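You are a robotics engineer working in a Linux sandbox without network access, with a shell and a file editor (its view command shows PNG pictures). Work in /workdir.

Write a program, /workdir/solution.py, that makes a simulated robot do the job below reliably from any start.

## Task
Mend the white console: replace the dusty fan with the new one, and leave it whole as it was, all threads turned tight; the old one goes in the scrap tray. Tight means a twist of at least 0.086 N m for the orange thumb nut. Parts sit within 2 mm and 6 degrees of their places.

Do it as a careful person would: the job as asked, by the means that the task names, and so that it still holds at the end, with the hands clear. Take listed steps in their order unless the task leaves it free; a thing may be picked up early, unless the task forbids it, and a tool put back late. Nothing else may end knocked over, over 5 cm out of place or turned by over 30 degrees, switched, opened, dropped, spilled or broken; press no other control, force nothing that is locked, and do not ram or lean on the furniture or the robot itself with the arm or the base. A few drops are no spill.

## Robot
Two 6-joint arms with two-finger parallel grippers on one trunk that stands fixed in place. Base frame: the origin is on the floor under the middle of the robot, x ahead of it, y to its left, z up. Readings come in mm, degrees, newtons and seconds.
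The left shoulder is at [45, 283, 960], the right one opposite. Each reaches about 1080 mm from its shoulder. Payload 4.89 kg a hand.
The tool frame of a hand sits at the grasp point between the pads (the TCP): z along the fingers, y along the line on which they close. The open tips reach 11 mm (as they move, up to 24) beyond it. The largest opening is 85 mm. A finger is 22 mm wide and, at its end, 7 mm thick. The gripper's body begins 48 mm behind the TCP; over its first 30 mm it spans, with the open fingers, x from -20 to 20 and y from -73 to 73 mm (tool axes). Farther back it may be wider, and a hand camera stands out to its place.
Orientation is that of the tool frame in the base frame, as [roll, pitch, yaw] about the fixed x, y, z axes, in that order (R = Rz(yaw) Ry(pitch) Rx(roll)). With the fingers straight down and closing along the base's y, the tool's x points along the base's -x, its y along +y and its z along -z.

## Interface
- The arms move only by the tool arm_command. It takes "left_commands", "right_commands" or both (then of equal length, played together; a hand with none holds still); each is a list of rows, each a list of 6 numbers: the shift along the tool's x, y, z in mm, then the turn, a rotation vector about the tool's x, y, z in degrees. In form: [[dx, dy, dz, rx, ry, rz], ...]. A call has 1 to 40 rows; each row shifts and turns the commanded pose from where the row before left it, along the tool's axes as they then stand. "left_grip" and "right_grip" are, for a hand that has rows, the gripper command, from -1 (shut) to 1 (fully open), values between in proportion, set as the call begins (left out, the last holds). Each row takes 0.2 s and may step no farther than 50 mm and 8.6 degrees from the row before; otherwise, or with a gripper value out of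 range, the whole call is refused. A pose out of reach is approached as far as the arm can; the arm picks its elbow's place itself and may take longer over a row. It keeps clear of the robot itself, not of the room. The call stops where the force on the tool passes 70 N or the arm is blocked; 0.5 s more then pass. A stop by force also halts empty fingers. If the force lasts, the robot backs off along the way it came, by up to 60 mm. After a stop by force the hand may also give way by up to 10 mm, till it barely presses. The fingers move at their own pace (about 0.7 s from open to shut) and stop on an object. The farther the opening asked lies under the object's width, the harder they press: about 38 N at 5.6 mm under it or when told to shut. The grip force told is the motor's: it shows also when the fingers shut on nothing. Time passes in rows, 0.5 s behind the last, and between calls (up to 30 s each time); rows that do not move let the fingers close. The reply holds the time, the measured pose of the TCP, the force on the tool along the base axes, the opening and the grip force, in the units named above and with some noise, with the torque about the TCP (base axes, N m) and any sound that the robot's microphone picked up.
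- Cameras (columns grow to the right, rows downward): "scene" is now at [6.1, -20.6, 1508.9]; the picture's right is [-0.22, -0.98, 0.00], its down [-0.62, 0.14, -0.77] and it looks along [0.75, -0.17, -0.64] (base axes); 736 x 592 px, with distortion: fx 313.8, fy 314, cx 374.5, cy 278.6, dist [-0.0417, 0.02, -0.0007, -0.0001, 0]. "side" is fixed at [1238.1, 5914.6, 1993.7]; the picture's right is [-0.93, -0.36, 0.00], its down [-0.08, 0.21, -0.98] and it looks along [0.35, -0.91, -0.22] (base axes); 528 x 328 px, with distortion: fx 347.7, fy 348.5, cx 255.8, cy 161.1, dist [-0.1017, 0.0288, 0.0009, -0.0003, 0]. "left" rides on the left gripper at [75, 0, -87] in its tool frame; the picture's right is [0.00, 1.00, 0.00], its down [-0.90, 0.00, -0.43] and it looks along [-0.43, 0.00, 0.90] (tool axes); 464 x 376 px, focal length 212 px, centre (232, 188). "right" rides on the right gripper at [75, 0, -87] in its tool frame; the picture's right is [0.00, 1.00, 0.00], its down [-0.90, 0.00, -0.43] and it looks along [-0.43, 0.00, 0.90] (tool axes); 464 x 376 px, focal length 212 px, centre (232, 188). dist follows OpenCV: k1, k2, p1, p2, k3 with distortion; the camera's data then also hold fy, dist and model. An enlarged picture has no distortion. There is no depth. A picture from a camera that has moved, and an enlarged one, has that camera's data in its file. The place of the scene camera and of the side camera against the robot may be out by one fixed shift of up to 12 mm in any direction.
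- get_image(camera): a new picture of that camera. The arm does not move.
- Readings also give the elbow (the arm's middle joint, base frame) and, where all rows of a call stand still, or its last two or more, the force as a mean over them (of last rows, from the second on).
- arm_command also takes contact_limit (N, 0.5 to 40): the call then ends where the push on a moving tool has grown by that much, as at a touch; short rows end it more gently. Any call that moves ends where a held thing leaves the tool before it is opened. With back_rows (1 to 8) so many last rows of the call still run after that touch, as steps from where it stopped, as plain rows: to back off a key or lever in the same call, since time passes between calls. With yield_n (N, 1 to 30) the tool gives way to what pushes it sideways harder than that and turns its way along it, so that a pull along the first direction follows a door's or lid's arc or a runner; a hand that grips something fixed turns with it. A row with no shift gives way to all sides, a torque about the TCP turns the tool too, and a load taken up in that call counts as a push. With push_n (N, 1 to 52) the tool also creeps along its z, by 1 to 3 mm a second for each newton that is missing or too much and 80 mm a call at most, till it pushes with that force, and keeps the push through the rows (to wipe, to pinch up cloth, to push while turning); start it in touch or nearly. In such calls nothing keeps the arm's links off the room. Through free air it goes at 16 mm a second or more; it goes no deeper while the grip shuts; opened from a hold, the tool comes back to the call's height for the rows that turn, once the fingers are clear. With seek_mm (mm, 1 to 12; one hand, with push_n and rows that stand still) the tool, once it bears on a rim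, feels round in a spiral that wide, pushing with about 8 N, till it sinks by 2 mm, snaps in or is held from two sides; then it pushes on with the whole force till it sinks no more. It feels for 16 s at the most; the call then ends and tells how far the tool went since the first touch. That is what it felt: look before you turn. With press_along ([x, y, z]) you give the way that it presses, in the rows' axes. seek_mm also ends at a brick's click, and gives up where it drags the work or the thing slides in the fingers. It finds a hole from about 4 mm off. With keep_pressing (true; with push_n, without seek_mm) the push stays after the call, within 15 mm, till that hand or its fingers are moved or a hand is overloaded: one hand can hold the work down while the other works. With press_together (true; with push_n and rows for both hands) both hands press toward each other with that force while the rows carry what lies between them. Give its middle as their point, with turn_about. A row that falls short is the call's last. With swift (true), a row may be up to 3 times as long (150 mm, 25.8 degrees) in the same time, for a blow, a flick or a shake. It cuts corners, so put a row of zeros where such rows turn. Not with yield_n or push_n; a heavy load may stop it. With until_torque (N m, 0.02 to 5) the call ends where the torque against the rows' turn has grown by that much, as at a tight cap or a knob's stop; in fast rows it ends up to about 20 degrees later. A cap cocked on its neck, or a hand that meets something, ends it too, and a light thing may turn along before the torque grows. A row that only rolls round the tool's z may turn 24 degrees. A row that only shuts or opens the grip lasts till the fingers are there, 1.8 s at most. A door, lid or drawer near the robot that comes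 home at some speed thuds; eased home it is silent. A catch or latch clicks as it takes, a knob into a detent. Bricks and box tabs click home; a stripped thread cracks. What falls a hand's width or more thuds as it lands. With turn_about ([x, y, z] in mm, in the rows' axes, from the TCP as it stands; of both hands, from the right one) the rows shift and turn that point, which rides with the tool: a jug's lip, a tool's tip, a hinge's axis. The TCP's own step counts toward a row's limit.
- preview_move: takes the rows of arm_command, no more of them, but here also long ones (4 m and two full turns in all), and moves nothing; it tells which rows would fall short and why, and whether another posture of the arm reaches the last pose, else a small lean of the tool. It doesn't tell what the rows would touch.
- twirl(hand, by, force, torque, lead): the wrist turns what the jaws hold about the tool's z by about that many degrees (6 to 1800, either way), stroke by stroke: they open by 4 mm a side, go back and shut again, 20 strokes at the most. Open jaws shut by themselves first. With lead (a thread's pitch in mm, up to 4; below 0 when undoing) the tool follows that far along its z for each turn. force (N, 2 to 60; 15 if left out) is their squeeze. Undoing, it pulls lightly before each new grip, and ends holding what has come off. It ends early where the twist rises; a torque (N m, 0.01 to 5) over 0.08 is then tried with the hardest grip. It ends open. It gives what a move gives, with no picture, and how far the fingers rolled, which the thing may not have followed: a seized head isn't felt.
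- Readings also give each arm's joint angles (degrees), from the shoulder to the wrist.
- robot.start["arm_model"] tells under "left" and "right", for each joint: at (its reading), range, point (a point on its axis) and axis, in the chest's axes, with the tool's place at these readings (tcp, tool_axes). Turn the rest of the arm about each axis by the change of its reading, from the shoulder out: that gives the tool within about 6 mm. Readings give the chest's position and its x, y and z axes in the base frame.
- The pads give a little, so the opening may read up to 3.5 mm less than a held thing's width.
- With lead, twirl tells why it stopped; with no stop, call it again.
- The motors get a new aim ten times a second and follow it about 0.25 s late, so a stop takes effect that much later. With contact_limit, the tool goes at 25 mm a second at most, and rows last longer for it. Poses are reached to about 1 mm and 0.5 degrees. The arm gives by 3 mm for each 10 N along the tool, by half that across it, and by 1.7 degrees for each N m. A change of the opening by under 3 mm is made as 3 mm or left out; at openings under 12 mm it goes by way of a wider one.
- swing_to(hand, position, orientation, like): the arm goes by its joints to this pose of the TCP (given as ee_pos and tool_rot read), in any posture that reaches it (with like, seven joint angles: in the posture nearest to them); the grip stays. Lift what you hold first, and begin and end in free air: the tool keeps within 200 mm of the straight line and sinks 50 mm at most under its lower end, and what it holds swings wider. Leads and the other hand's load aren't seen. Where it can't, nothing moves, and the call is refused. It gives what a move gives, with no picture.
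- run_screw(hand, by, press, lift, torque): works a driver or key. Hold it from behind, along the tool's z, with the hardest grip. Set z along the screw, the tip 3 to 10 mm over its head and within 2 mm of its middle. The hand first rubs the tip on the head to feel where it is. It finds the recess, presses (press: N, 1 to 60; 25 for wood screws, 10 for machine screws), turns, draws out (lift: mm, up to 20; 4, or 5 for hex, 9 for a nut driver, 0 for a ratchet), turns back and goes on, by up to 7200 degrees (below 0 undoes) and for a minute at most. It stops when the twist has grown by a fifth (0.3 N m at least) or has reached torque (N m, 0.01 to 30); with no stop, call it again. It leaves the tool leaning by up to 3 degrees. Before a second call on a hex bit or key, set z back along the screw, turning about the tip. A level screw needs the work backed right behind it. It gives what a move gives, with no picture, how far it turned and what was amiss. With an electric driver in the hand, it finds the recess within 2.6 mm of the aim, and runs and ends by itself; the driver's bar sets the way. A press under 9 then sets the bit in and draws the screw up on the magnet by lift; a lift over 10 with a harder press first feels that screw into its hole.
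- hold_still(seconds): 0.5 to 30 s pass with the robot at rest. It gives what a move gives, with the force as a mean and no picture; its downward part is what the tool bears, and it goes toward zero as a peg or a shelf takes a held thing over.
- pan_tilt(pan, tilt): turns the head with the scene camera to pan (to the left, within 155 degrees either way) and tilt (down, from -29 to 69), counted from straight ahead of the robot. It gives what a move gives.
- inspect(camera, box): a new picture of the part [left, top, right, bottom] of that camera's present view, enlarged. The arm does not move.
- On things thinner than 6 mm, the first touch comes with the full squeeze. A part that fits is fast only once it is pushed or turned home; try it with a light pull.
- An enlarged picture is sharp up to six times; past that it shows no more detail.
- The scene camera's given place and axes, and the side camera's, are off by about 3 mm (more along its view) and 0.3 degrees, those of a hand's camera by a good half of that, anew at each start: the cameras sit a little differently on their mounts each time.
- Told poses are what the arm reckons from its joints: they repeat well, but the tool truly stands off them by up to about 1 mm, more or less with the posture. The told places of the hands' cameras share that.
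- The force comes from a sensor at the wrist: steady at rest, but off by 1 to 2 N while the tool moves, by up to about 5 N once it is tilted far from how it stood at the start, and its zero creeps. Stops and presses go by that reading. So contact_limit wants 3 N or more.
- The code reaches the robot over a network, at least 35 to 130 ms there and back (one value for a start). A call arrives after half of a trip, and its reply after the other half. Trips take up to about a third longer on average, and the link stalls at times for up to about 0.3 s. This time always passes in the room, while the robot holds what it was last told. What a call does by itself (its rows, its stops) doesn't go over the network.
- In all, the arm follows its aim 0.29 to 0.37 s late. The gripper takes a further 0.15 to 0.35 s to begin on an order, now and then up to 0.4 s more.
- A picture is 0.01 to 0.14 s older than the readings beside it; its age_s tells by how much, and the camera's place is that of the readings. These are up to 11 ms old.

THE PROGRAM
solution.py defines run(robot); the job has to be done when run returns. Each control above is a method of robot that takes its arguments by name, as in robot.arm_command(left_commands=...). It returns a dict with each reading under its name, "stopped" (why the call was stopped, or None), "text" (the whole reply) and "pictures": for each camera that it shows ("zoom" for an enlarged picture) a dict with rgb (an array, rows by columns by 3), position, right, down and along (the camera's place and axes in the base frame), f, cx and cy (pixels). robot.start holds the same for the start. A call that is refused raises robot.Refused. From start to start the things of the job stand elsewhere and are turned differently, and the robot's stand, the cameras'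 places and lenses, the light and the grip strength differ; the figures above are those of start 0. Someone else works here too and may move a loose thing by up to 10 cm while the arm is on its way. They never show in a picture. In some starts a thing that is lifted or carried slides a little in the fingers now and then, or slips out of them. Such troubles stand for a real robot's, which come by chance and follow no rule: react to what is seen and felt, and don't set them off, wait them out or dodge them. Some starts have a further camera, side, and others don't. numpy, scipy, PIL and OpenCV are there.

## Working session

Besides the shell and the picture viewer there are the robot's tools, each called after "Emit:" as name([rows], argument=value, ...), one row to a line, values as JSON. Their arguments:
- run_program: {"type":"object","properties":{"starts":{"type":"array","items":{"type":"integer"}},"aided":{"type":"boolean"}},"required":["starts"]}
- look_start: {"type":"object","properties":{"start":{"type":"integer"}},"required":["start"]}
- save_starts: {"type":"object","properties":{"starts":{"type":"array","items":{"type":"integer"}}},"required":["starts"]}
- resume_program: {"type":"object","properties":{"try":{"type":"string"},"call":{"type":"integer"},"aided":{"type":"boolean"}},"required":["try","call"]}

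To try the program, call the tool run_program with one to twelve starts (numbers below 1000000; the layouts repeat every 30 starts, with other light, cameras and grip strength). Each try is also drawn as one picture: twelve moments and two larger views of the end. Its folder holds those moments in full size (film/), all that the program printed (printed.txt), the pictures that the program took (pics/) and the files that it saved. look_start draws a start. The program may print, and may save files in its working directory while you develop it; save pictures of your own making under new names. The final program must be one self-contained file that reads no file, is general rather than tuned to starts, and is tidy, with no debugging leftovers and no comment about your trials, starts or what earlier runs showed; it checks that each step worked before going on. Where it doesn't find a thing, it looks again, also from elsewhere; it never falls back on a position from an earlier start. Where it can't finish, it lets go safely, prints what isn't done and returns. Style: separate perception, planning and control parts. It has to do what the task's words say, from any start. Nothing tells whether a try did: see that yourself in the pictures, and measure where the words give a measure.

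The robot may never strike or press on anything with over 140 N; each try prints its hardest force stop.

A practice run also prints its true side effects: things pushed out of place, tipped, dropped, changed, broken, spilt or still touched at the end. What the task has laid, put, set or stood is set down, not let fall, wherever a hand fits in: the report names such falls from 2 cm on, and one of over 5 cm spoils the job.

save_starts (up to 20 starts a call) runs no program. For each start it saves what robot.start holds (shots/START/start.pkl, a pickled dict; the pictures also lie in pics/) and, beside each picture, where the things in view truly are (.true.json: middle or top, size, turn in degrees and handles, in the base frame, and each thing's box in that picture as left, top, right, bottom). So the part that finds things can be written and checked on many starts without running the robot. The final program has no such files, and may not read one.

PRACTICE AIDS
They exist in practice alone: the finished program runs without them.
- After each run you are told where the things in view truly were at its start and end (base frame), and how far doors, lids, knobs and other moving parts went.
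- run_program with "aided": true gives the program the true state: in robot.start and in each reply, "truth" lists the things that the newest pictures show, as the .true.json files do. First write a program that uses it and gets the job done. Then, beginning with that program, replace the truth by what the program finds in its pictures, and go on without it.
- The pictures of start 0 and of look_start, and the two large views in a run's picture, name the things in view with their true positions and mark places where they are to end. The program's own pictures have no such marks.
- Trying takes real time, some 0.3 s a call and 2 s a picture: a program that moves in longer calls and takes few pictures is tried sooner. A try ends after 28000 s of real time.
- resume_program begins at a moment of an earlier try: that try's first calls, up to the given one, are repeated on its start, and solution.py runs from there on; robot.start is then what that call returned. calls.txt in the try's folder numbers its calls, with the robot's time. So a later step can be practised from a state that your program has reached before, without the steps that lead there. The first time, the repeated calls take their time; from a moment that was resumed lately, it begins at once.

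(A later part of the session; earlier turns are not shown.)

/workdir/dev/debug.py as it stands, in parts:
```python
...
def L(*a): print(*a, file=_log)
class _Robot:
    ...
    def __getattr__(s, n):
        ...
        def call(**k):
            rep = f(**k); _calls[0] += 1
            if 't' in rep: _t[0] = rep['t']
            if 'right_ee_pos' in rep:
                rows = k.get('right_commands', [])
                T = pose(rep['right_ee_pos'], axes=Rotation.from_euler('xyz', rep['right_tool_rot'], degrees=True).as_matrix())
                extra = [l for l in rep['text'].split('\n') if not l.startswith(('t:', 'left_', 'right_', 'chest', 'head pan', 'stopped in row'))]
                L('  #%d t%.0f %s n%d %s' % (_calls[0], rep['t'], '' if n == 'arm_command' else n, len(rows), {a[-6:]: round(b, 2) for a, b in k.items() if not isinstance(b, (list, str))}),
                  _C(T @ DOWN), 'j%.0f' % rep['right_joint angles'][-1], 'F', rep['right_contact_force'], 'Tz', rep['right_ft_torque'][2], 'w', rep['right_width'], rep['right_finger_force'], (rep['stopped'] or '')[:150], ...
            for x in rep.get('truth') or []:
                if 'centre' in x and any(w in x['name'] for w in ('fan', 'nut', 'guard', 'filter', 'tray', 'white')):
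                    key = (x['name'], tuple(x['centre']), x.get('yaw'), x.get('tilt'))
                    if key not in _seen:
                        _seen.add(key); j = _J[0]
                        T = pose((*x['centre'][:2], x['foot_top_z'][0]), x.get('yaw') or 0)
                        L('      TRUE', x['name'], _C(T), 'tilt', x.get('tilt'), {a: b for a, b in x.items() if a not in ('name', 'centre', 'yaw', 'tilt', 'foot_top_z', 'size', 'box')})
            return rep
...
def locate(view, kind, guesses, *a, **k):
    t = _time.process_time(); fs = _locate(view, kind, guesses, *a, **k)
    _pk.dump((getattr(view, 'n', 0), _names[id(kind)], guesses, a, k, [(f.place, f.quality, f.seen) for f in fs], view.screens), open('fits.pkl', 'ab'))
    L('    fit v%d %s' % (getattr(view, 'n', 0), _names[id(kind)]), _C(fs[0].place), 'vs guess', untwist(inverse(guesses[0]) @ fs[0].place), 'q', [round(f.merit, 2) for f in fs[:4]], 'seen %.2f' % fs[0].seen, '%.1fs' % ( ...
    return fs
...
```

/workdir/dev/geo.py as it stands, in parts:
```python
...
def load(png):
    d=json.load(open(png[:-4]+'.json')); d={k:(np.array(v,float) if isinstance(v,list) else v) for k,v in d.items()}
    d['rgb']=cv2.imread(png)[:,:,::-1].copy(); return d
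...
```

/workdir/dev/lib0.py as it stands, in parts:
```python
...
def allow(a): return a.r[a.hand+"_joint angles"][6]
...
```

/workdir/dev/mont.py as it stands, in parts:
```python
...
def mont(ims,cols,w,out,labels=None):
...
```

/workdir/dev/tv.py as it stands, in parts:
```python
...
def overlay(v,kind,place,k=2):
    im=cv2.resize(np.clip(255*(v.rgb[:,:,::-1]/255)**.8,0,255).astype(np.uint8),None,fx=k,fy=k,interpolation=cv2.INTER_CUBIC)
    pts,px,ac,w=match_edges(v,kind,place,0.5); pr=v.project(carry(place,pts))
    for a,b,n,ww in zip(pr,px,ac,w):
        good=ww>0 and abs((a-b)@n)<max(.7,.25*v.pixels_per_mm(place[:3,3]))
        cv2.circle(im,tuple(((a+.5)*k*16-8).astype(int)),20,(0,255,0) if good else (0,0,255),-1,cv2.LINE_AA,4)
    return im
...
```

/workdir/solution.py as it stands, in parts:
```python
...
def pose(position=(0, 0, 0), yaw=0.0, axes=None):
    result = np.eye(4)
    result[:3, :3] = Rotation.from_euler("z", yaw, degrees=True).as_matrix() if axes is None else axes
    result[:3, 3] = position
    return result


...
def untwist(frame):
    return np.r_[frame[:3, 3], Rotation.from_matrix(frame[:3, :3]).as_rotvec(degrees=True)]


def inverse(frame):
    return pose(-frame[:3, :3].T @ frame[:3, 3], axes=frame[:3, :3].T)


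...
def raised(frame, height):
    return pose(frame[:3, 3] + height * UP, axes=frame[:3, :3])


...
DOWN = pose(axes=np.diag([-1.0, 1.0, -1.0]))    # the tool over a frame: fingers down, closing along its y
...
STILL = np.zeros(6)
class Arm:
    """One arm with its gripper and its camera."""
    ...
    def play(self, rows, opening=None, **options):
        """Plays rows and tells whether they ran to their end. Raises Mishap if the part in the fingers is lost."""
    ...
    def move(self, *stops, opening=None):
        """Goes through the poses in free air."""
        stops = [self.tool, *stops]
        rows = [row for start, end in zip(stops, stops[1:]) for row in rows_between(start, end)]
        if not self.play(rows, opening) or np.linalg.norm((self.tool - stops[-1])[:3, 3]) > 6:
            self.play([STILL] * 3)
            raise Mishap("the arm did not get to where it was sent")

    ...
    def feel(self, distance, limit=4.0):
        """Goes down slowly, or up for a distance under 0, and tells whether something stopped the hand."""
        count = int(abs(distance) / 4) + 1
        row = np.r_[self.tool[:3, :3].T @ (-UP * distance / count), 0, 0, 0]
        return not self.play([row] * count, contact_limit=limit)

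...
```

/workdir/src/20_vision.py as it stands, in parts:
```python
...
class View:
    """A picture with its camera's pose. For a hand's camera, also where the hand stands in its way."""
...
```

```bash
cd /workdir && cut -c1-215 runs/013_start0/log.txt | sed -e 's/right_//' | head -130
```

```text
find_console  t0 #0
  #1 t1  n0 {} [ 518.4 -295.1 1028.3] y0.00 t0.14 j-1 F [0.3, -0.2, 0.2] Tz 0.0 w 85.3 0.2  left joints allow a turn about the tool's z of: [180.0, -160.0]
      TRUE new fan [489. -18. 750.] y-169.00 t0.00 tilt 0 {}
      TRUE fan hatch [ 711. -110.  812.] y-45.00 t0.00 tilt 0 {}
      TRUE white console [ 711. -110.  750.] y-45.00 t0.00 tilt 0 {}
      TRUE scrap tray [626. 110. 750.] y-45.00 t0.00 tilt 0 {}
  #2 t4  n0 {} [ 518.4 -294.8 1028.4] y0.00 t0.14 j-1 F [-0.3, -0.1, -0.5] Tz 0.01 w 85.3 0.0  left joints allow a turn about the tool's z of: [120.0, -220.0]
  #3 t8  n6 {'t_grip': 1.0} [-79.41  -0.78 160.6 ] y0.00 t0.20 j66 F [0.0, -0.7, 0.3] Tz 0.01 w 85.3 0.0  right joints allow a turn about the tool's z of: [110.0, -240.0]
  #4 view 1
measure_console  t8 #4
  #5 t13  n3 {'t_grip': 1.0} [-1.11  0.77 75.3 ] y0.00 t0.22 j60 F [-0.2, -0.4, -0.9] Tz 0.01 w 85.3 0.0  right joints allow a turn about the tool's z of: [110.0, -230.0]
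  #6 t16  n3 {'t_grip': -0.67} [-94.31  -0.36  49.6 ] y0.00 t0.14 j67 F [0.2, -0.9, -0.3] Tz 0.01 w 13.9 0.1  right joints allow a turn about the tool's z of: [100.0, -240.0]
  #7 t18  n13 {'_limit': 4.0} [-94.31  -0.22  23.8 ] y0.00 t0.14 j67 F [-0.4, -0.1, 0.8] Tz 0.0 w 13.9 0.1 stopped in row 9 (right hand): the force on the tool changed by as much as was asked; the commanded pose now
  #8 t19  n1 {} [-94.31  -0.22  61.1 ] y0.00 t0.14 j67 F [-0.2, -0.2, -0.1] Tz 0.0 w 13.9 0.0  right joints allow a turn about the tool's z of: [100.0, -240.0]
  #9 t22  n8 {} [-94.45  -0.22  61.2 ] y-180.00 t0.20 j-113 F [-0.2, -0.4, -0.9] Tz 0.02 w 13.9 0.1  right joints allow a turn about the tool's z of: [280.0, -60.0]
  #10 t23  n2 {'t_grip': 1.0} [ 0.09 -0.15 61.9 ] y179.90 t0.28 j-120 F [0.2, 0.1, -0.2] Tz -0.02 w 85.3 0.1  right joints allow a turn about the tool's z of: [290.0, -50.0]
  #11 view 2
    fit v2 CLOSED_CONSOLE [ 2.78 -1.14 -1.27] y0.00 t0.13 vs guess [ 2.78 -1.14  2.73  0.07 -0.11  0.  ] q [1.0, 1.0, 1.0, 0.89] seen 0.95 0.5s
  #12 t26  n8 {} [ 0.02 -0.22 61.8 ] y0.00 t0.51 j60 F [0.6, -0.4, 0.0] Tz 0.01 w 85.3 0.1  right joints allow a turn about the tool's z of: [110.0, -230.0]
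  #13 t27  n1 {'t_grip': 1.0} [ 0.02 -0.22 61.9 ] y0.10 t0.28 j60 F [0.0, 0.1, -0.2] Tz 0.01 w 85.3 0.1  right joints allow a turn about the tool's z of: [110.0, -230.0]
  #14 view 3
    fit v3 CLOSED_CONSOLE [ 0.45 -0.36 -1.35] y0.00 t0.16 vs guess [ 0.45 -0.36  2.65 -0.04 -0.16  0.  ] q [1.0, 1.0, 0.88, 0.88] seen 0.95 0.5s
   console [ 711.47 -109.91  817.4 ] y-45.00 t0.10 cam [-0.51  1.66 -0.67  0.02  0.04  0.02] bal [1.06 1.05 1.08]
survey  t27 #14
  #15 t29  n3 {} [ -1.47   0.56 160.3 ] y0.10 t0.20 j60 F [-0.1, -0.8, -0.9] Tz 0.0 w 85.3 0.2  right joints allow a turn about the tool's z of: [110.0, -230.0]
  #16 t31  n3 {'t_grip': 1.0} [-130.45    0.27  160.62] y0.10 t0.13 j69 F [-0.2, 0.2, -0.1] Tz -0.01 w 85.3 0.1  right joints allow a turn about the tool's z of: [100.0, -240.0]
  #17 view 4
    fit v4 FAN [-220.28  -90.96  -67.56] y-33.89 t2.51 vs guess [-55.32 -90.55   0.04   2.17  -1.49 -33.87] q [0.79, 0.74, 0.35, 0.31] seen 0.85 0.9s
    fit v4 TRAY [-214.38   94.38  -65.8 ] y-0.08 t0.66 vs guess [-49.42  94.79   1.85   0.67  -0.12  -0.08] q [1.0, 1.0, 0.47] seen 1.00 0.3s
  #18 t34  n6 {'t_grip': 1.0} [-389.04  -49.3   161.28] y0.10 t0.10 j91 F [-0.1, -0.6, -0.3] Tz 0.01 w 85.3 0.0  right joints allow a turn about the tool's z of: [80.0, -260.0]
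  #19 view 5
  #20 t38  n14 {'t_grip': 1.0} [260.79  -2.9  158.45] y0.10 t0.41 j44 F [-0.3, 0.2, 0.2] Tz 0.0 w 85.3 0.0  right joints allow a turn about the tool's z of: [130.0, -220.0]
  #21 view 6
    [('hatch', '[256. -36. -68.] y-0.00 t0.00'), ('dust filter', '[-428.    0.  -78.] y-0.00 t0.00'), ('guard', '[-300.  -12.  -68.] y-0.00 t0.00'), ('first nut', '[-164.  -28.  -68.] y-0.00 t0.00'), ('second nut', 
lay_aside hatch t38 #21
take hatch t38 #21
  #22 t40  n6 {'t_grip': 1.0} [-0.39  1.81 48.7 ] y-0.40 t0.13 j60 F [0.3, -0.5, -0.7] Tz 0.02 w 85.3 0.0  right joints allow a turn about the tool's z of: [110.0, -230.0]
  #23 view 7
    fit v7 CONSOLE [-0.21  0.15  0.04] y0.02 t0.04 vs guess [-0.21  0.15  0.04 -0.   -0.04  0.02] q [0.91] seen 0.95 0.1s
    fit v7 HATCH [ 0.2  -0.04 -5.85] y-0.01 t0.23 vs guess [ 0.2  -0.04  0.15  0.06  0.22 -0.01] q [1.0, 0.26, 0.23] seen 0.91 0.1s
close_on hatch t40 #23
  #24 t42  n1 {'t_grip': -0.41} [ 0.97 -0.33 41.36] y0.08 t0.13 j60 F [0.2, -0.6, -0.2] Tz 0.0 w 25.2 0.0  right joints allow a turn about the tool's z of: [110.0, -230.0]
  #25 t43  n1 {} [ 0.4   0.52 41.36] y0.08 t0.13 j60 F [0.4, -0.2, -0.6] Tz 0.01 w 25.2 0.2  right joints allow a turn about the tool's z of: [110.0, -230.0]
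  #26 t44  n1 {} [ 0.4   0.52 41.36] y0.08 t0.13 j60 F [0.1, -0.3, -0.4] Tz 0.0 w 25.2 0.1  right joints allow a turn about the tool's z of: [110.0, -230.0]
  #27 t45  n1 {} [ 0.12 -0.89 41.36] y0.08 t0.13 j60 F [0.3, -0.7, 0.0] Tz 0.0 w 25.2 0.0  right joints allow a turn about the tool's z of: [110.0, -230.0]
  #28 t46  n1 {} [ 0.47  0.59 41.26] y0.08 t0.13 j60 F [-0.4, -0.5, -0.2] Tz 0.0 w 25.2 0.1  right joints allow a turn about the tool's z of: [110.0, -230.0]
  #29 t46  n1 {} [ 0.05 -0.82 41.36] y0.08 t0.16 j60 F [0.1, -0.1, -0.2] Tz 0.0 w 25.2 0.2  right joints allow a turn about the tool's z of: [110.0, -230.0]
  #30 t48  n4 {'_limit': 6} [ 0.01 -0.68 26.16] y0.08 t0.13 j60 F [-0.1, -0.8, 0.4] Tz 0.01 w 25.2 0.1  right joints allow a turn about the tool's z of: [110.0, -230.0]
  #31 t49  n1 {'t_grip': -1.0} [-0.06 -0.33 26.36] y0.08 t0.16 j60 F [0.5, -0.5, 0.6] Tz -0.03 w 13.9 37.0  right joints allow a turn about the tool's z of: [110.0, -230.0]
    held [ 0.34  0.   -0.96 -0.09 -0.13 -0.08]
  #32 t51  n3 {'_limit': 12} [ 0.17 -0.12 33.26] y0.08 t0.13 j60 F [0.5, 0.1, -1.6] Tz 0.01 w 13.9 37.5  right joints allow a turn about the tool's z of: [110.0, -230.0] heard: pop
      TRUE fan hatch [-0.05 -0.55  1.56] y-0.02 t0.13 tilt 0 {}
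  #33 t52  n1 {} [ 0.35 -0.26 50.86] y0.08 t0.13 j60 F [-0.2, -0.7, -1.4] Tz 0.0 w 13.9 37.8  right joints allow a turn about the tool's z of: [110.0, -230.0]
      TRUE fan hatch [-0.01 -0.54 18.56] y-0.02 t0.13 tilt 0 {}
set_down  t52 #33
  #34 t54  n8 {} [255.97 -36.62  -5.83] y0.08 t0.13 j43 F [0.1, -0.3, -0.5] Tz 0.0 w 13.9 37.6  right joints allow a turn about the tool's z of: [130.0, -210.0]
      TRUE fan hatch [255.12 -36.69 -37.03] y-0.02 t0.13 tilt 0 {}
  #35 t56  n9 {'_limit': 4.0} [255.49 -36.62 -31.33] y0.08 t0.13 j43 F [0.0, -0.5, 0.0] Tz -0.03 w 13.9 37.8 stopped in row 9 (right hand): the force on the tool changed by as much as was asked; the commanded pose n
      TRUE fan hatch [255.05 -36.7  -68.03] y-0.02 t0.13 tilt 0 {}
  #36 t58  n1 {'t_grip': -0.41} [255.56 -36.55 -31.43] y-0.02 t0.13 j43 F [0.1, 0.0, 0.0] Tz 0.01 w 24.8 0.0  right joints allow a turn about the tool's z of: [130.0, -210.0]
  #37 t59  n1 {} [255.63 -36.69  -1.53] y-0.02 t0.13 j43 F [0.1, -0.8, -0.9] Tz 0.0 w 24.8 0.2  right joints allow a turn about the tool's z of: [130.0, -210.0]
lay_aside dust filter t59 #37
take dust filter t59 #37
  #38 t60  n2 {} [255.81 -36.75  48.77] y-0.02 t0.13 j43 F [0.5, 0.0, -0.8] Tz 0.01 w 24.8 0.0  right joints allow a turn about the tool's z of: [130.0, -210.0]
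  #39 t62  n6 {'t_grip': 1.0} [-0.21 -0.68 50.96] y-0.02 t0.10 j60 F [0.0, -0.1, 0.0] Tz 0.0 w 85.3 0.1  right joints allow a turn about the tool's z of: [110.0, -230.0]
      TRUE dust filter [ -0.09  -0.55 -17.44] y-0.02 t0.13 tilt 0 {}
  #40 view 8
    fit v8 CONSOLE [-0.11 -0.06  0.05] y0.02 t0.04 vs guess [-0.11 -0.06  0.05  0.01 -0.04  0.02] q [0.96] seen 0.96 0.1s
    fit v8 FILTER [ -0.18  -0.03 -17.38] y-0.01 t0.41 vs guess [-0.18 -0.03  0.62 -0.05  0.41 -0.01] q [0.96, 0.22, 0.2] seen 1.00 0.1s
close_on dust filter t62 #40
  #41 t64  n1 {'t_grip': -0.46} [-0.43  0.51 25.22] y-0.03 t0.37 j60 F [-0.5, -0.4, -0.7] Tz 0.01 w 23.1 0.0  right joints allow a turn about the tool's z of: [110.0, -230.0]
  #42 t64  n1 {} [ 0.42 -0.34 25.11] y-0.03 t0.37 j60 F [-0.3, -0.3, -0.4] Tz 0.01 w 23.1 0.0  right joints allow a turn about the tool's z of: [110.0, -230.0]
  #43 t65  n1 {} [ 0.42 -0.34 25.11] y-0.03 t0.37 j60 F [-0.2, -0.2, -0.1] Tz 0.0 w 23.1 0.1  right joints allow a turn about the tool's z of: [110.0, -230.0]
  #44 t66  n1 {} [-0.5   0.58 25.12] y-0.03 t0.37 j60 F [0.1, 0.4, 0.1] Tz 0.01 w 23.1 0.1  right joints allow a turn about the tool's z of: [110.0, -230.0]
  #45 t67  n1 {} [-0.36  0.58 25.12] y-0.03 t0.37 j60 F [0.1, 0.6, 0.2] Tz 0.0 w 23.1 0.0  right joints allow a turn about the tool's z of: [110.0, -230.0]
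  #46 t68  n1 {} [ 0.21 -0.13 24.91] y-0.03 t0.37 j60 F [0.0, -0.1, 0.0] Tz 0.0 w 23.1 0.1  right joints allow a turn about the tool's z of: [110.0, -230.0]
  #47 t70  n3 {'_limit': 6} [-0.46 -0.48 13.92] y-0.03 t0.37 j60 F [-0.1, -0.4, -0.2] Tz 0.01 w 23.1 0.0  right joints allow a turn about the tool's z of: [110.0, -230.0]
  #48 t71  n1 {'t_grip': -1.0} [-0.39 -0.41 13.82] y-0.03 t0.37 j60 F [0.1, -0.7, -0.1] Tz 0.01 w 11.9 37.3  right joints allow a turn about the tool's z of: [110.0, -230.0]
      TRUE dust filter [ -0.7   -1.2  -17.48] y-0.03 t0.17 tilt 0 {}
    held [ 0.41  0.   -0.44  0.02 -0.37  0.03]
  #49 t73  n4 {'_limit': 12} [-0.35 -0.41 27.72] y-0.03 t0.37 j60 F [-0.1, -0.6, -0.7] Tz 0.01 w 11.9 37.6  right joints allow a turn about the tool's z of: [110.0, -230.0]
      TRUE dust filter [-0.66 -1.2  -3.48] y-0.03 t0.17 tilt 0 {}
  #50 t74  n1 {} [-0.14 -0.12 50.11] y-0.03 t0.37 j60 F [0.6, -0.6, -1.3] Tz 0.0 w 11.9 37.6  right joints allow a turn about the tool's z of: [110.0, -230.0]
      TRUE dust filter [ 0.12 -0.48 18.51] y-0.03 t0.17 tilt 0 {}
set_down  t74 #50
  #51 t76  n11 {} [-428.     -1.03  -17.41] y-0.03 t0.37 j94 F [-0.1, -0.5, -0.6] Tz 0.02 w 11.9 38.1  right joints allow a turn about the tool's z of: [80.0, -270.0]
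      TRUE dust filter [-428.59   -1.68  -49.2 ] y-0.03 t0.17 tilt 0 {}
  #52 t79  n9 {'_limit': 4.0} [-428.02   -0.55  -44.91] y-0.03 t0.37 j94 F [0.1, 0.1, -0.3] Tz 0.01 w 11.9 38.3 stopped in row 9 (right hand): the force on the tool changed by as much as was asked; the commanded pos
      TRUE dust filter [-427.97   -0.98  -76.21] y-0.03 t0.17 tilt 0 {}
  #53 t80  n1 {'t_grip': -0.46} [-427.94   -0.62  -44.91] y-0.03 t0.37 j94 F [0.2, 0.0, -0.1] Tz 0.01 w 22.8 0.1  right joints allow a turn about the tool's z of: [80.0, -270.0]
  #54 t81  n1 {} [-427.57   -1.03  -14.91] y-0.03 t0.38 j94 F [0.3, -0.4, -0.8] Tz 0.0 w 22.8 0.0  right joints allow a turn about the tool's z of: [80.0, -270.0]
lay_aside first nut t81 #54
take first nut t81 #54
  #55 t82  n2 {} [-427.73   -0.09   50.89] y-0.03 t0.38 j94 F [-0.1, 0.3, -0.9] Tz 0.0 w 22.8 0.1  right joints allow a turn about the tool's z of: [80.0, -270.0]
  #56 t85  n9 {'t_grip': 1.0} [-0.28 -0.12 51.92] y0.07 t0.27 j60 F [-0.5, 0.5, 0.1] Tz 0.01 w 85.3 0.1  right joints allow a turn about the tool's z of: [110.0, -230.0]
      TRUE fan guard [ -0.02  -0.5  -26.49] y-0.03 t0.17 tilt 0 {}
      TRUE orange thumb nut [-25.48 -25.94 -24.4 ] y-0.03 t0.17 tilt 0 {}
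      TRUE orange thumb nut [ 24.75  24.24 -24.57] y-0.03 t0.17 tilt 0 {}
      TRUE dusty fan [ -0.06  -0.5  -41.49] y-0.03 t0.17 tilt 0 {}
  #57 view 9
    fit v9 CONSOLE [ 0.48 -0.31 -0.07] y-0.07 t0.04 vs guess [ 0.48 -0.31 -0.07 -0.    0.04 -0.07] q [0.99] seen 0.96 0.1s
  #58 view 10 zoom
    fit v10 NUT [-24.98 -25.   -25.  ] y-2.60 t0.00 vs guess [ 0.02 -0.    0.   -0.   -0.   -2.6 ] q [0.65, 0.32, 0.24] seen 0.77 0.0s
unscrew first nut t85 #58
  #59 t86  n1 {'t_grip': 1.0} [-24.46 -25.35  49.75] y0.13 t0.11 j60 F [0.3, -0.2, -1.1] Tz 0.0 w 85.3 0.0  right joints allow a turn about the tool's z of: [110.0, -230.0]
  #60 t88  n5 {} [-24.75 -25.21  49.75] y-107.76 t0.49 j168 F [0.5, 0.0, -0.4] Tz 0.0 w 85.3 0.1  right joints allow a turn about the tool's z of: [0.0, -340.0]
  #61 t89  n1 {'t_grip': -0.36} [-24.76 -24.59  14.15] y-107.57 t0.45 j168 F [0.7, -1.2, -0.5] Tz 0.0 w 26.9 0.1  right joints allow a turn about the tool's z of: [0.0, -340.0]
  #62 t90  n1 {} [-24.76 -24.59  14.25] y-107.57 t0.45 j168 F [0.3, -0.7, -0.3] Tz 0.0 w 26.9 0.1  right joints allow a turn about the tool's z of: [0.0, -340.0]
  #63 t91  n1 {} [-24.76 -24.59  14.15] y-107.57 t0.45 j168 F [0.2, -0.8, -0.6] Tz 0.01 w 26.9 0.0  right joints allow a turn about the tool's z of: [0.0, -340.0]
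  #64 t92  n1 {} [-25.75 -25.01  14.25] y-107.57 t0.45 j168 F [0.4, -0.2, -0.2] Tz 0.0 w 26.9 0.0  right joints allow a turn about the tool's z of: [0.0, -340.0]
  #65 t93  n1 {} [-24.34 -25.29  14.25] y-107.57 t0.44 j168 F [0.7, -0.1, -0.7] Tz 0.01 w 26.9 0.1  right joints allow a turn about the tool's z of: [0.0, -340.0]
  #66 t94  n1 {} [-24.41 -25.22  14.25] y-107.57 t0.45 j168 F [1.0, 0.1, -0.2] Tz 0.01 w 26.9 0.1  right joints allow a turn about the tool's z of: [0.0, -340.0]
  #67 t96  n4 {'_limit': 6} [-24.58 -25.37   0.95] y-107.57 t0.44 j168 F [0.6, -1.0, -0.2] Tz 0.01 w 26.9 0.1  right joints allow a turn about the tool's z of: [0.0, -340.0]
  #68 t100  n15 {'t_grip': -1.0} [-25.43 -25.09   1.45] y-131.57 t0.40 j-168 F [0.1, 2.3, 2.5] Tz -0.01 w 15.0 37.4  right joints allow a turn about the tool's z of: [340.0, 0.0]
      TRUE orange thumb nut [-25.91 -25.66 -23.35] y-21.97 t0.14 tilt 0 {}
  #69 t101  n4 {} [-25.5  -25.01   1.45] y-131.57 t0.31 j-168 F [1.4, -0.3, -6.4] Tz 0.0 w 15.0 37.6  right joints allow a turn about the tool's z of: [340.0, 0.0]
      TRUE orange thumb nut [-25.91 -25.66 -23.35] y-20.97 t0.14 tilt 0 {}
  #70 t106  n15 {'t_grip': -0.44} [-24.79 -24.87   0.45] y-107.77 t0.24 j168 F [0.1, -0.3, -0.2] Tz 0.01 w 24.1 0.0  right joints allow a turn about the tool's z of: [0.0, -340.0]
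  #71 t111  n15 {'t_grip': -1.0} [-25.29 -24.94   1.35] y-131.37 t0.35 j-168 F [-0.3, 0.5, 2.0] Tz 0.0 w 16.0 38.4  right joints allow a turn about the tool's z of: [340.0, 0.0]
      TRUE orange thumb nut [-25.91 -25.66 -23.35] y-44.97 t0.14 tilt 0 {}
  #72 t112  n4 {} [-25.21 -24.87   1.35] y-131.37 t0.31 j-168 F [2.7, 3.6, -4.2] Tz 0.02 w 16.0 37.8  right joints allow a turn about the tool's z of: [340.0, 0.0]
  #73 t117  n15 {'t_grip': -0.44} [-24.72 -25.23  -0.35] y-107.67 t0.41 j168 F [-0.2, -0.1, -0.9] Tz 0.0 w 23.5 0.1  right joints allow a turn about the tool's z of: [0.0, -340.0]
  #74 t121  n15 {'t_grip': -1.0} [-25.15 -25.09   0.15] y-131.57 t0.50 j-168 F [1.3, 0.8, -0.4] Tz 0.01 w 15.0 37.7  right joints allow a turn about the tool's z of: [340.0, 0.0]
      TRUE orange thumb nut [-25.91 -25.66 -22.35] y-66.97 t0.14 tilt 0 {}
  #75 t122  n4 {} [-25.08 -25.01   0.15] y-131.77 t0.39 j-168 F [0.2, 1.2, -6.1] Tz 0.0 w 15.0 38.2  right joints allow a turn about the tool's z of: [340.0, 0.0]
  #76 t127  n15 {'t_grip': -0.44} [-24.86 -25.37   0.15] y-107.67 t0.27 j168 F [0.2, 0.7, -0.9] Tz 0.01 w 23.5 0.0  right joints allow a turn about the tool's z of: [0.0, -340.0]
      TRUE orange thumb nut [-25.91 -25.66 -22.35] y-65.97 t0.14 tilt 0 {}
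  #77 t131  n15 {'t_grip': -1.0} [-25.29 -24.94   0.35] y-131.17 t0.40 j-168 F [-3.8, -0.2, 2.9] Tz -0.02 w 16.0 37.7  right joints allow a turn about the tool's z of: [340.0, 0.0]
      TRUE orange thumb nut [-25.91 -25.66 -22.35] y-89.97 t0.14 tilt 0 {}
  #78 t133  n4 {} [-25.29 -24.94   0.35] y-131.47 t0.44 j-168 F [0.4, -0.5, -5.9] Tz 0.0 w 16.0 38.1  right joints allow a turn about the tool's z of: [340.0, 0.0]
```

```bash
cd /workdir && sed -i "s/'head pan', 'stopped in row'))/'head pan', 'stopped in row', 'left joints', 'right joints'))/; s/(rep\['stopped'\] or '')\[:150\]/(rep['stopped'] or '').replace('(right hand): ','').replace('the force on the tool changed by as much as was asked','touch').split('; the commanded')[0][:150]/" dev/debug.py && cat > dev/lg <<'EOF'
#!/bin/sh
# lg RUN [pattern-from] [n]: key lines of a log
sed -e "s/ right joints allow[^]]*\]//; s/ left joints allow[^]]*\]//" /workdir/runs/$1*/log.txt | grep -v "TRUE\|view [0-9]" | grep -v "^  #" | cut -c1-${2:-190}
EOF
chmod +x dev/lg; dev/lg 013 | tail -n +24; grep -n "heard" runs/013_start0/log.txt | sed -e "s/ right joints allow[^]]*\]//" | cut -c1-170;  sed -e "s/ right joints allow[^]]*\]//" runs/013_start0/log.txt | grep -A14 "^  #84 " | cut -c1-150
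```

```text
lay_aside first nut t81 #54
take first nut t81 #54
    fit v9 CONSOLE [ 0.48 -0.31 -0.07] y-0.07 t0.04 vs guess [ 0.48 -0.31 -0.07 -0.    0.04 -0.07] q [0.99] seen 0.96 0.1s
    fit v10 NUT [-24.98 -25.   -25.  ] y-2.60 t0.00 vs guess [ 0.02 -0.    0.   -0.   -0.   -2.6 ] q [0.65, 0.32, 0.24] seen 0.77 0.0s
unscrew first nut t85 #58
set_down  t166 #89
lay_aside second nut t175 #94
take second nut t175 #94
    fit v11 CONSOLE [0.2  0.09 0.  ] y0.04 t0.02 vs guess [ 0.2   0.09  0.    0.   -0.02  0.04] q [0.98] seen 0.96 0.1s
    fit v12 NUT [ 25.08  25.07 -25.  ] y-1.50 t0.00 vs guess [ 0.08  0.07 -0.    0.   -0.   -1.5 ] q [0.71, 0.71, 0.18] seen 0.78 0.0s
unscrew second nut t178 #98
set_down  t255 #126
lay_aside guard t266 #131
take guard t266 #131
    fit v13 CONSOLE [0.28 0.06 0.01] y-0.00 t0.01 vs guess [ 0.28  0.06  0.01 -0.   -0.01 -0.  ] q [0.98] seen 0.96 0.1s
    fit v14 GUARD [  0.43  -0.02 -27.23] y-0.43 t0.48 vs guess [ 0.43 -0.02 -0.23 -0.   -0.48 -0.43] q [0.74, 0.38, 0.31] seen 1.00 0.1s
close_on guard t269 #135
    held [-0.47  0.    0.03  0.02  0.34 -0.09]
set_down  t281 #145
scrap dusty fan t288 #149
take dusty fan t288 #149
    fit v15 CONSOLE [-0.18 -0.2  -0.  ] y-0.02 t0.01 vs guess [-0.18 -0.2  -0.    0.   -0.01 -0.02] q [0.98] seen 0.96 0.1s
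    fit v16 FAN [  0.12  -0.05 -41.64] y-0.10 t0.04 vs guess [ 0.12 -0.05  0.36 -0.01  0.04 -0.1 ] q [0.91, 0.26, 0.2] seen 0.78 0.0s
close_on dusty fan t292 #153
    held [-0.01  0.   -0.08  0.02  0.13  0.29]
find scrap tray t304 #163
    fit v17 TRAY [-216.87   95.46  -67.7 ] y0.17 t1.78 vs guess [-1.95  0.83 -2.13  1.08 -0.45  0.24] q [0.61, 0.31, 0.18] seen 0.92 0.0s
    fit v17 TRAY [-216.86   95.46  -67.7 ] y0.17 t1.78 vs guess [-1.94  0.83 -2.13  1.08 -0.46  0.24] q [0.61, 0.61, 0.61, 0.61] seen 0.92 0.3s
    fit v18 TRAY [-216.67   95.49  -66.24] y0.08 t0.60 vs guess [33.1   1.77  1.17  0.07  0.43  0.08] q [0.75, 0.53, 0.0] seen 1.00 0.3s
    fit v19 TRAY [-216.75   95.57  -68.1 ] y0.10 t2.20 vs guess [-0.07  0.08 -1.86  2.11 -1.03  0.04] q [0.61, 0.45, 0.2] seen 0.92 0.0s
    fit v19 TRAY [-216.76   95.56  -68.1 ] y0.09 t2.19 vs guess [-0.07  0.08 -1.86  2.1  -1.02  0.03] q [0.61, 0.61, 0.61, 0.58] seen 0.92 0.4s
    fit v20 TRAY [-216.87   95.72  -67.79] y0.12 t2.41 vs guess [ 2.89  0.25 -1.46  2.31 -1.08  0.07] q [0.63, 0.4, 0.28] seen 0.90 0.0s
    fit v20 TRAY [-216.88   95.73  -67.8 ] y0.12 t2.46 vs guess [ 2.88  0.27 -1.47  2.38 -1.05  0.08] q [0.63, 0.63, 0.63, 0.63] seen 0.90 0.4s
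    fit v21 TRAY [-214.35   94.11  -64.78] y0.08 t0.32 vs guess [-49.59  94.53   2.63   0.3   -0.01   0.08] q [1.0, 1.0, 0.53] seen 1.00 0.3s
    fit v22 TRAY [-216.74   95.73  -68.4 ] y0.06 t2.04 vs guess [-2.38  1.6  -3.63  1.74 -0.41 -0.01] q [0.62, 0.54, 0.18] seen 0.93 0.0s
    fit v22 TRAY [-216.76   95.74  -68.4 ] y0.07 t2.10 vs guess [-2.39  1.61 -3.64  1.8  -0.38 -0.01] q [0.62, 0.62, 0.62, 0.62] seen 0.93 0.3s
    fit v23 TRAY [-216.67   95.87  -67.97] y0.12 t2.30 vs guess [-2.3   1.75 -3.2   2.01 -0.44  0.05] q [0.62, 0.47, 0.46] seen 0.93 0.0s
    fit v23 TRAY [-216.67   95.87  -67.97] y0.12 t2.30 vs guess [-2.3   1.74 -3.2   2.01 -0.45  0.05] q [0.62, 0.62, 0.58, 0.58] seen 0.93 0.4s
    fit v24 TRAY [-230.83   93.2   -63.86] y1.87 t3.75 vs guess [195.62 143.06   3.5    3.4    1.46   1.83] q [0.81, 0.67, 0.58] seen 0.40 0.3s
    fit v25 TRAY [247.61 -24.44 -68.73] y0.04 t0.20 vs guess [ 21.97 -23.39  -0.02   0.1   -0.35   0.04] q [0.5, 0.5, 0.5] seen 1.00 0.3s
    fit v26 TRAY [-217.43   95.31  -64.32] y-0.29 t2.28 vs guess [77.53  6.94  3.08 -0.42 -2.4  -0.3 ] q [0.55, 0.55, 0.28] seen 1.00 0.3s
    fit v27 TRAY [-216.59   93.62  -64.81] y-0.41 t8.10 vs guess [ 0.83 -1.68 -0.54 -7.43  0.29 -0.11] q [0.59, 0.44, 0.23] seen 0.90 0.0s
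    fit v27 TRAY [-216.99   95.78  -67.84] y0.16 t2.31 vs guess [ 0.3   0.5  -3.53  2.67  1.62  0.43] q [0.61, 0.61, 0.59, 0.59] seen 0.91 0.3s
    fit v28 TRAY [-216.17   93.6   -64.94] y-0.45 t8.71 vs guess [ 1.23 -1.68 -0.69 -7.92  0.13 -0.14] q [0.54, 0.51, 0.29] seen 0.90 0.0s
    fit v28 TRAY [-216.58   95.61  -67.73] y0.09 t1.87 vs guess [ 0.69  0.36 -3.44  2.24  1.51  0.37] q [0.63, 0.63, 0.63, 0.53] seen 0.91 0.3s
    fit v29 TRAY [-76.85  74.63 -67.22] y-0.13 t0.64 vs guess [-42.46 195.06   0.58  -0.57  -0.43  -0.13] q [0.51, 0.5, 0.48] seen 1.00 0.3s
!! find Unfinished the scrap tray is not to be seen
!! scrap Unfinished the scrap tray is not to be seen
51:  #32 t51  n3 {'_limit': 12} [ 0.17 -0.12 33.26] y0.08 t0.13 j60 F [0.5, 0.1, -1.6] Tz 0.01 w 13.9 37.5  heard: pop
  #84 t153  n4 {} [-25.36 -25.02  -0.25] y-131.67 t0.22 j-168 F [0.9, 0.3, -6.5] Tz 0.03 w 16.0 37.5 
  #85 t158  n15 {'t_grip': -0.44} [-24.65 -25.01  -1.15] y-107.97 t0.36 j168 F [0.5, -0.3, -0.8] Tz 0.01 w 24.5 0.0 
  #86 t162  n15 {'t_grip': -1.0} [-25.01 -25.37  -0.55] y-131.27 t0.35 j-168 F [1.1, 0.0, 2.5] Tz 0.02 w 15.0 37.5 
      TRUE orange thumb nut [-25.9  -25.66 -20.35] y-155.97 t0.14 tilt 1 {}
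  #87 t164  n4 {} [-24.93 -25.44   1.55] y-131.57 t0.44 j-168 F [0.2, -0.3, -0.7] Tz 0.01 w 15.0 37.8 
      TRUE orange thumb nut [-25.9  -25.66 -18.35] y-156.97 t0.14 tilt 1 {}
  #88 t165  n3 {'_limit': 12} [-25.19 -25.29  11.35] y-131.57 t0.44 j-168 F [0.6, -0.5, -1.0] Tz 0.0 w 15.0 38.0 
      TRUE orange thumb nut [-25.87 -25.65  -8.35] y-156.97 t0.14 tilt 1 {}
  #89 t166  n1 {} [-24.32 -25.07  49.45] y-131.57 t0.44 j-168 F [0.1, -0.8, -0.4] Tz -0.01 w 15.0 37.3 
      TRUE orange thumb nut [-25.08 -24.94  29.65] y-156.97 t0.14 tilt 1 {}
set_down  t166 #89
  #90 t168  n10 {} [-24.25 -25.    49.65] y0.13 t0.29 j60 F [0.2, -0.1, -0.2] Tz -0.01 w 14.3 37.8 
      TRUE orange thumb nut [-25.07 -24.93  32.65] y-22.97 t0.14 tilt 0 {}
  #91 t170  n5 {} [-165.11  -27.79  -12.22] y-0.27 t0.23 j72 F [0.4, 0.0, 0.2] Tz 0.0 w 14.3 38.0 
      TRUE orange thumb nut [-165.22  -27.87  -29.02] y-22.97 t0.14 tilt 0 {}
```

```bash
cd /workdir && cat >> dev/tv.py <<'EOF'
def RV(run,n):
    d=pickle.load(open(glob.glob(f'runs/{run}*/v{n:03d}.pkl')[0],'rb')); v=View.__new__(View); v.__dict__.update(d); v.rgb=d['rgb'].astype(np.float32); return v
def FITS(run):
    f=open(glob.glob(f'runs/{run}*/fits.pkl')[0],'rb'); out=[]
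    while True:
        try: out.append(pickle.load(f))
        except EOFError: return out
def show(run,ns,cols=3,w=620,refit=False):
    F=FITS(run); ims=[];L=[]
    for n in ns:
        v=RV(run,n); fs=[f for f in F if f[0]==n]
        if not fs: ims.append(np.clip(255*(v.rgb[:,:,::-1]/255)**.8,0,255).astype(np.uint8)); L.append(str(n)); continue
        _,name,gs,a,k,res,scr=fs[-1]; kind=globals()[name]; v.screens=scr; place=res[0][0]; q=res[0][1]
        if refit: f=locate(v,kind,gs,*a,**k)[0]; place,q=f.place,f.quality
        ims.append(overlay(v,kind,place)); L.append('%d %s %.2f'%(n,name,q))
    mont(ims,cols,w,'dev/t.png',L)
EOF
python3 -c "
exec(open('dev/tv.py').read())
show('013',[8,10,12,14,16,17])"; sed -e "s/ right joints allow[^]]*\]//" runs/013_start0/log.txt | sed -n '/^  #91 /,/^  #163 /p' | grep -v "n15\|n4 {}" | cut -c1-130 | awk '/TRUE/ || /_limit/ || /^  #(12[3-9]|14[4-6]|16[0-3])/'| head -70
```

```text
      TRUE orange thumb nut [-165.22  -27.87  -29.02] y-22.97 t0.14 tilt 0 {}
  #92 t173  n9 {'_limit': 4.0} [-165.11  -28.01  -43.22] y-0.27 t0.23 j72 F [0.3, -0.6, 1.4] Tz 0.0 w 14.3 37.6 stopped in row 9 (
      TRUE orange thumb nut [-165.29  -27.87  -60.02] y-22.97 t0.14 tilt 0 {}
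      TRUE orange thumb nut [-165.31  -27.88  -67.02] y-22.97 t0.14 tilt 0 {}
  #104 t186  n4 {'_limit': 6} [24.99 25.6   0.2 ] y-108.91 t0.26 j168 F [-0.3, -0.4, -0.1] Tz 0.0 w 27.2 0.0 
      TRUE orange thumb nut [ 24.07  24.46 -23.49] y-22.01 t0.15 tilt 0 {}
      TRUE orange thumb nut [ 24.07  24.46 -23.49] y-46.01 t0.15 tilt 0 {}
      TRUE orange thumb nut [ 24.08  24.46 -22.49] y-68.01 t0.15 tilt 0 {}
      TRUE orange thumb nut [ 24.08  24.46 -22.49] y-67.01 t0.15 tilt 0 {}
      TRUE orange thumb nut [ 24.08  24.46 -22.49] y-92.01 t0.15 tilt 0 {}
      TRUE orange thumb nut [ 24.08  24.46 -21.49] y-112.01 t0.15 tilt 0 {}
      TRUE orange thumb nut [ 24.08  24.46 -20.49] y-136.01 t0.15 tilt 0 {}
      TRUE fan guard [ -1.39   0.43 -26.42] y-0.01 t0.15 tilt 0 {}
      TRUE orange thumb nut [ 24.08  24.46 -20.49] y-158.01 t0.15 tilt 0 {}
      TRUE orange thumb nut [ 24.79  25.17 -18.5 ] y-158.01 t0.15 tilt 0 {}
  #125 t254  n3 {'_limit': 12} [24.87 25.18 10.8 ] y-132.91 t0.10 j-168 F [0.5, -0.3, 0.2] Tz 0.01 w 15.0 37.9 
      TRUE orange thumb nut [24.11 24.47 -8.49] y-158.01 t0.15 tilt 0 {}
  #126 t255  n1 {} [25.26 25.48 50.3 ] y-132.91 t0.10 j-168 F [0.4, -0.2, -0.8] Tz 0.0 w 15.0 37.6 
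      TRUE orange thumb nut [24.92 25.19 30.5 ] y-158.01 t0.15 tilt 0 {}
  #127 t258  n10 {} [25.12 25.48 50.6 ] y0.39 t0.13 j59 F [0.8, -0.7, -0.6] Tz 0.01 w 15.0 38.0 
      TRUE orange thumb nut [24.92 25.19 30.5 ] y-25.01 t0.15 tilt 0 {}
  #128 t261  n10 {} [-277.61 -158.77  -23.33] y-0.11 t0.06 j79 F [0.8, -0.8, -0.2] Tz 0.01 w 15.0 37.3 
      TRUE orange thumb nut [-277.95 -158.63  -43.63] y-25.01 t0.15 tilt 0 {}
  #129 t264  n9 {'_limit': 4.0} [-277.55 -158.21  -52.73] y-0.11 t0.06 j79 F [0.7, 0.1, 0.2] Tz 0.01 w 15.0 38.0 stopped in row 9 
      TRUE orange thumb nut [-278.02 -158.65  -72.63] y-25.01 t0.15 tilt 0 {}
      TRUE orange thumb nut [-278.03 -158.65  -76.63] y-21.01 t0.15 tilt 0 {}
  #142 t277  n3 {'_limit': 6} [0.73 0.44 0.77] y0.09 t0.34 j60 F [0.5, -0.4, -0.5] Tz 0.02 w 29.6 0.2 
  #144 t280  n4 {'_limit': 12} [ 0.83  0.52 12.17] y0.09 t0.34 j60 F [0.5, -0.8, -1.6] Tz 0.0 w 17.7 38.3 
      TRUE fan guard [ -0.94  -0.34 -15.43] y-0.01 t0.16 tilt 0 {}
  #145 t281  n1 {} [ 1.51 -0.04 50.57] y0.09 t0.04 j60 F [0.1, -0.9, -1.3] Tz 0.02 w 17.7 38.0 
      TRUE fan guard [-0.13  0.38 23.57] y-0.01 t0.16 tilt 0 {}
  #146 t283  n9 {} [-301.31  -11.9    -9.28] y0.09 t0.10 j83 F [0.3, -1.1, -0.3] Tz 0.02 w 17.7 37.8 
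      TRUE fan guard [-302.94  -12.34  -36.57] y-0.01 t0.16 tilt 0 {}
  #147 t286  n9 {'_limit': 4.0} [-301.39  -11.63  -39.28] y0.09 t0.04 j83 F [0.2, -0.8, 1.1] Tz 0.02 w 17.7 38.4 stopped in row 9 
      TRUE fan guard [-303.02  -12.35  -66.57] y-0.01 t0.16 tilt 0 {}
  #160 t299  n4 {'_limit': 6} [  0.14   1.06 -19.62] y-0.19 t0.22 j60 F [1.0, -0.2, -0.4] Tz 0.01 w 71.1 0.1 
  #161 t301  n1 {'t_grip': -1.0} [  0.08   0.7  -19.12] y-0.29 t0.14 j60 F [0.8, -0.7, -0.3] Tz 0.02 w 59.8 37.5 
  #162 t303  n7 {'_limit': 12} [0.3  0.71 8.27] y-0.29 t0.16 j60 F [0.9, -0.8, -0.6] Tz 0.01 w 59.8 37.4 
      TRUE dusty fan [ -0.76  -0.14 -14.42] y0.01 t0.17 tilt 0 {}
  #163 t304  n1 {} [ 0.42  0.59 49.77] y-0.29 t0.14 j60 F [0.7, -0.4, -0.8] Tz 0.02 w 59.8 37.9 
```

View /workdir/dev/t.png

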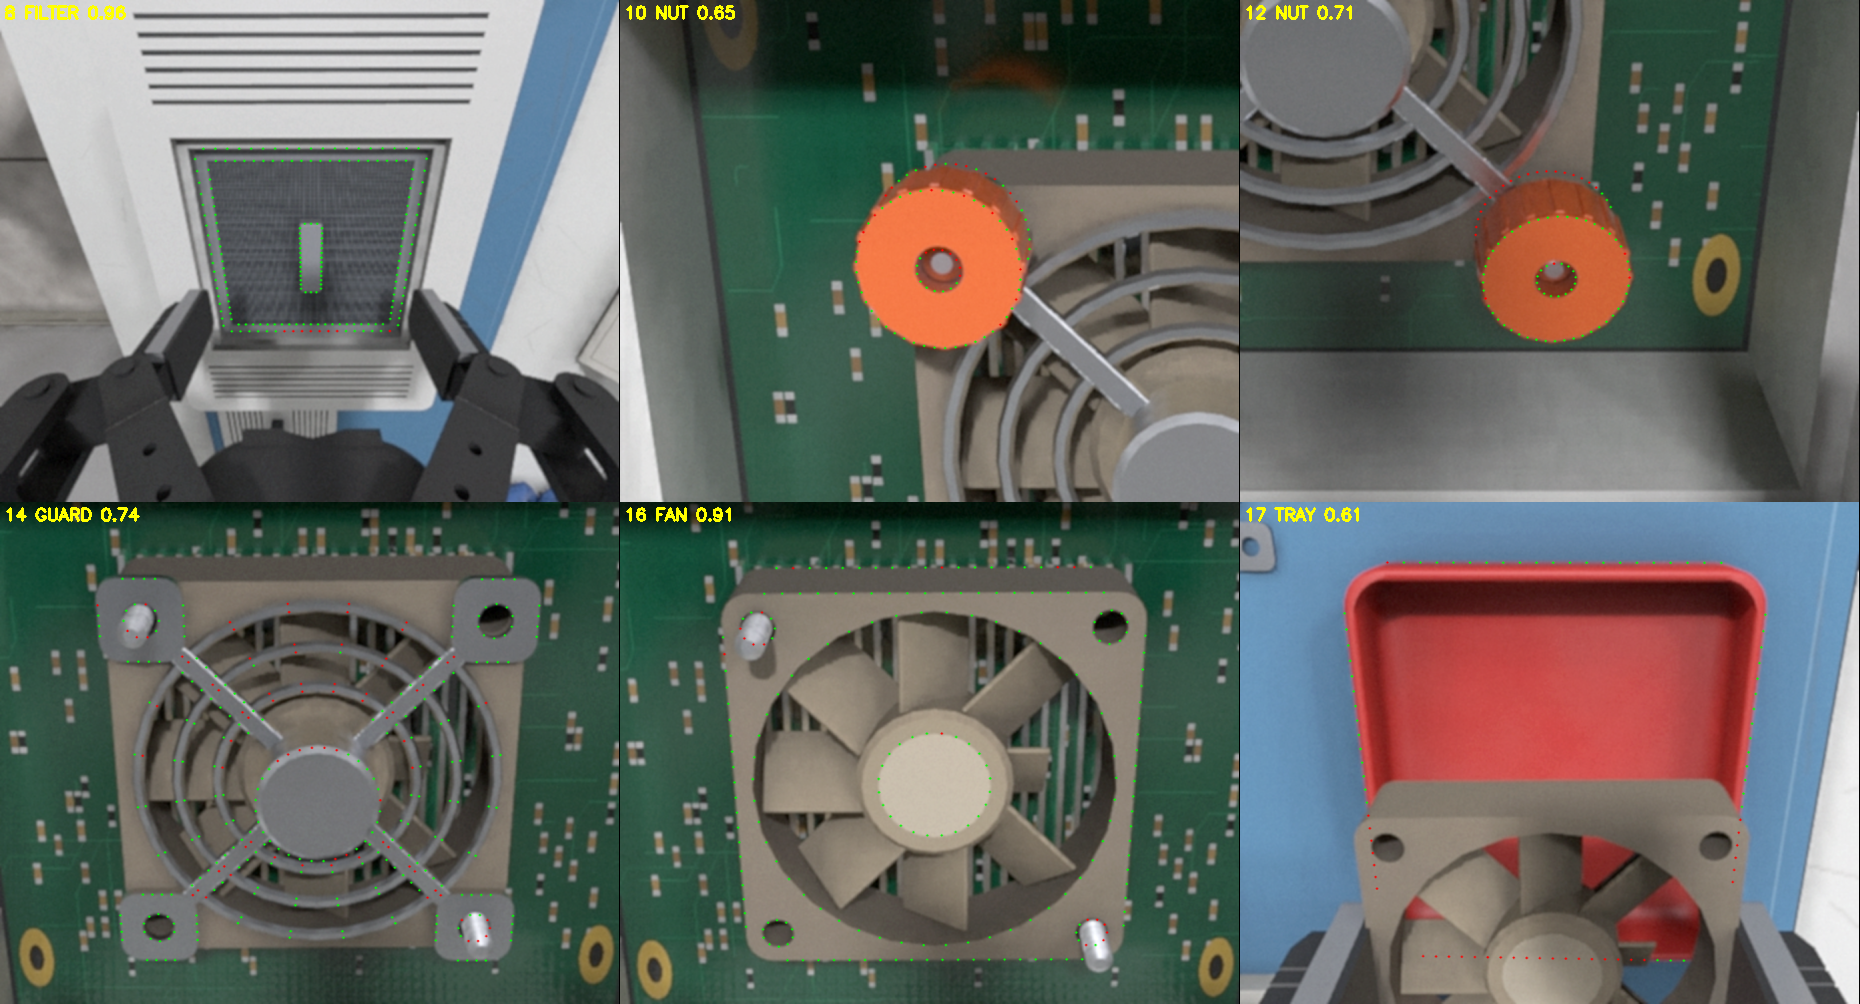

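```bash
cd /workdir && cat src/[0-5]*.py > solution.py && cat >> solution.py <<'EOF'
def run(robot):
    np.set_printoptions(precision=1,suppress=True,linewidth=200,floatmode='fixed')
    a=Arm(robot,'right'); rng=np.random.default_rng(1)
    base=pose((711,-110,870),-45)@DOWN
    a.move(base)
    def err(T): return untwist(inverse(a.tool)@T)
    def E(T): e=err(T); return '(%.1f %.1f %.1f|%.1f)'%(e[0],e[1],e[2],e[5])
    for mode in ('still','back','backz','slow'):
        for k in range(3):
            T=base@pose(np.r_[rng.uniform(-25,25,2),0],rng.uniform(-3,3))
            a.move(raised(T,20),T); out=[E(T)]
            for i in range(4):
                e=err(T)*[1,1,1,0,0,1]
                if mode=='still': a.play([STILL]*2)
                if mode=='back':
                    d=np.array([1.5,1.5,-1.5,0,0,0]); a.play([d,STILL,e-d])
                if mode=='backz':
                    d=np.array([0,0,-5,0,0,0]); a.play([d+e,STILL,-d])
                if mode=='slow': a.play([e/5]*5)
                out.append(E(T))
            a.feel(10); out.append('down'+E(raised(T,-10)))
            print(mode,*out)
EOF
```

```text
(no output)
```

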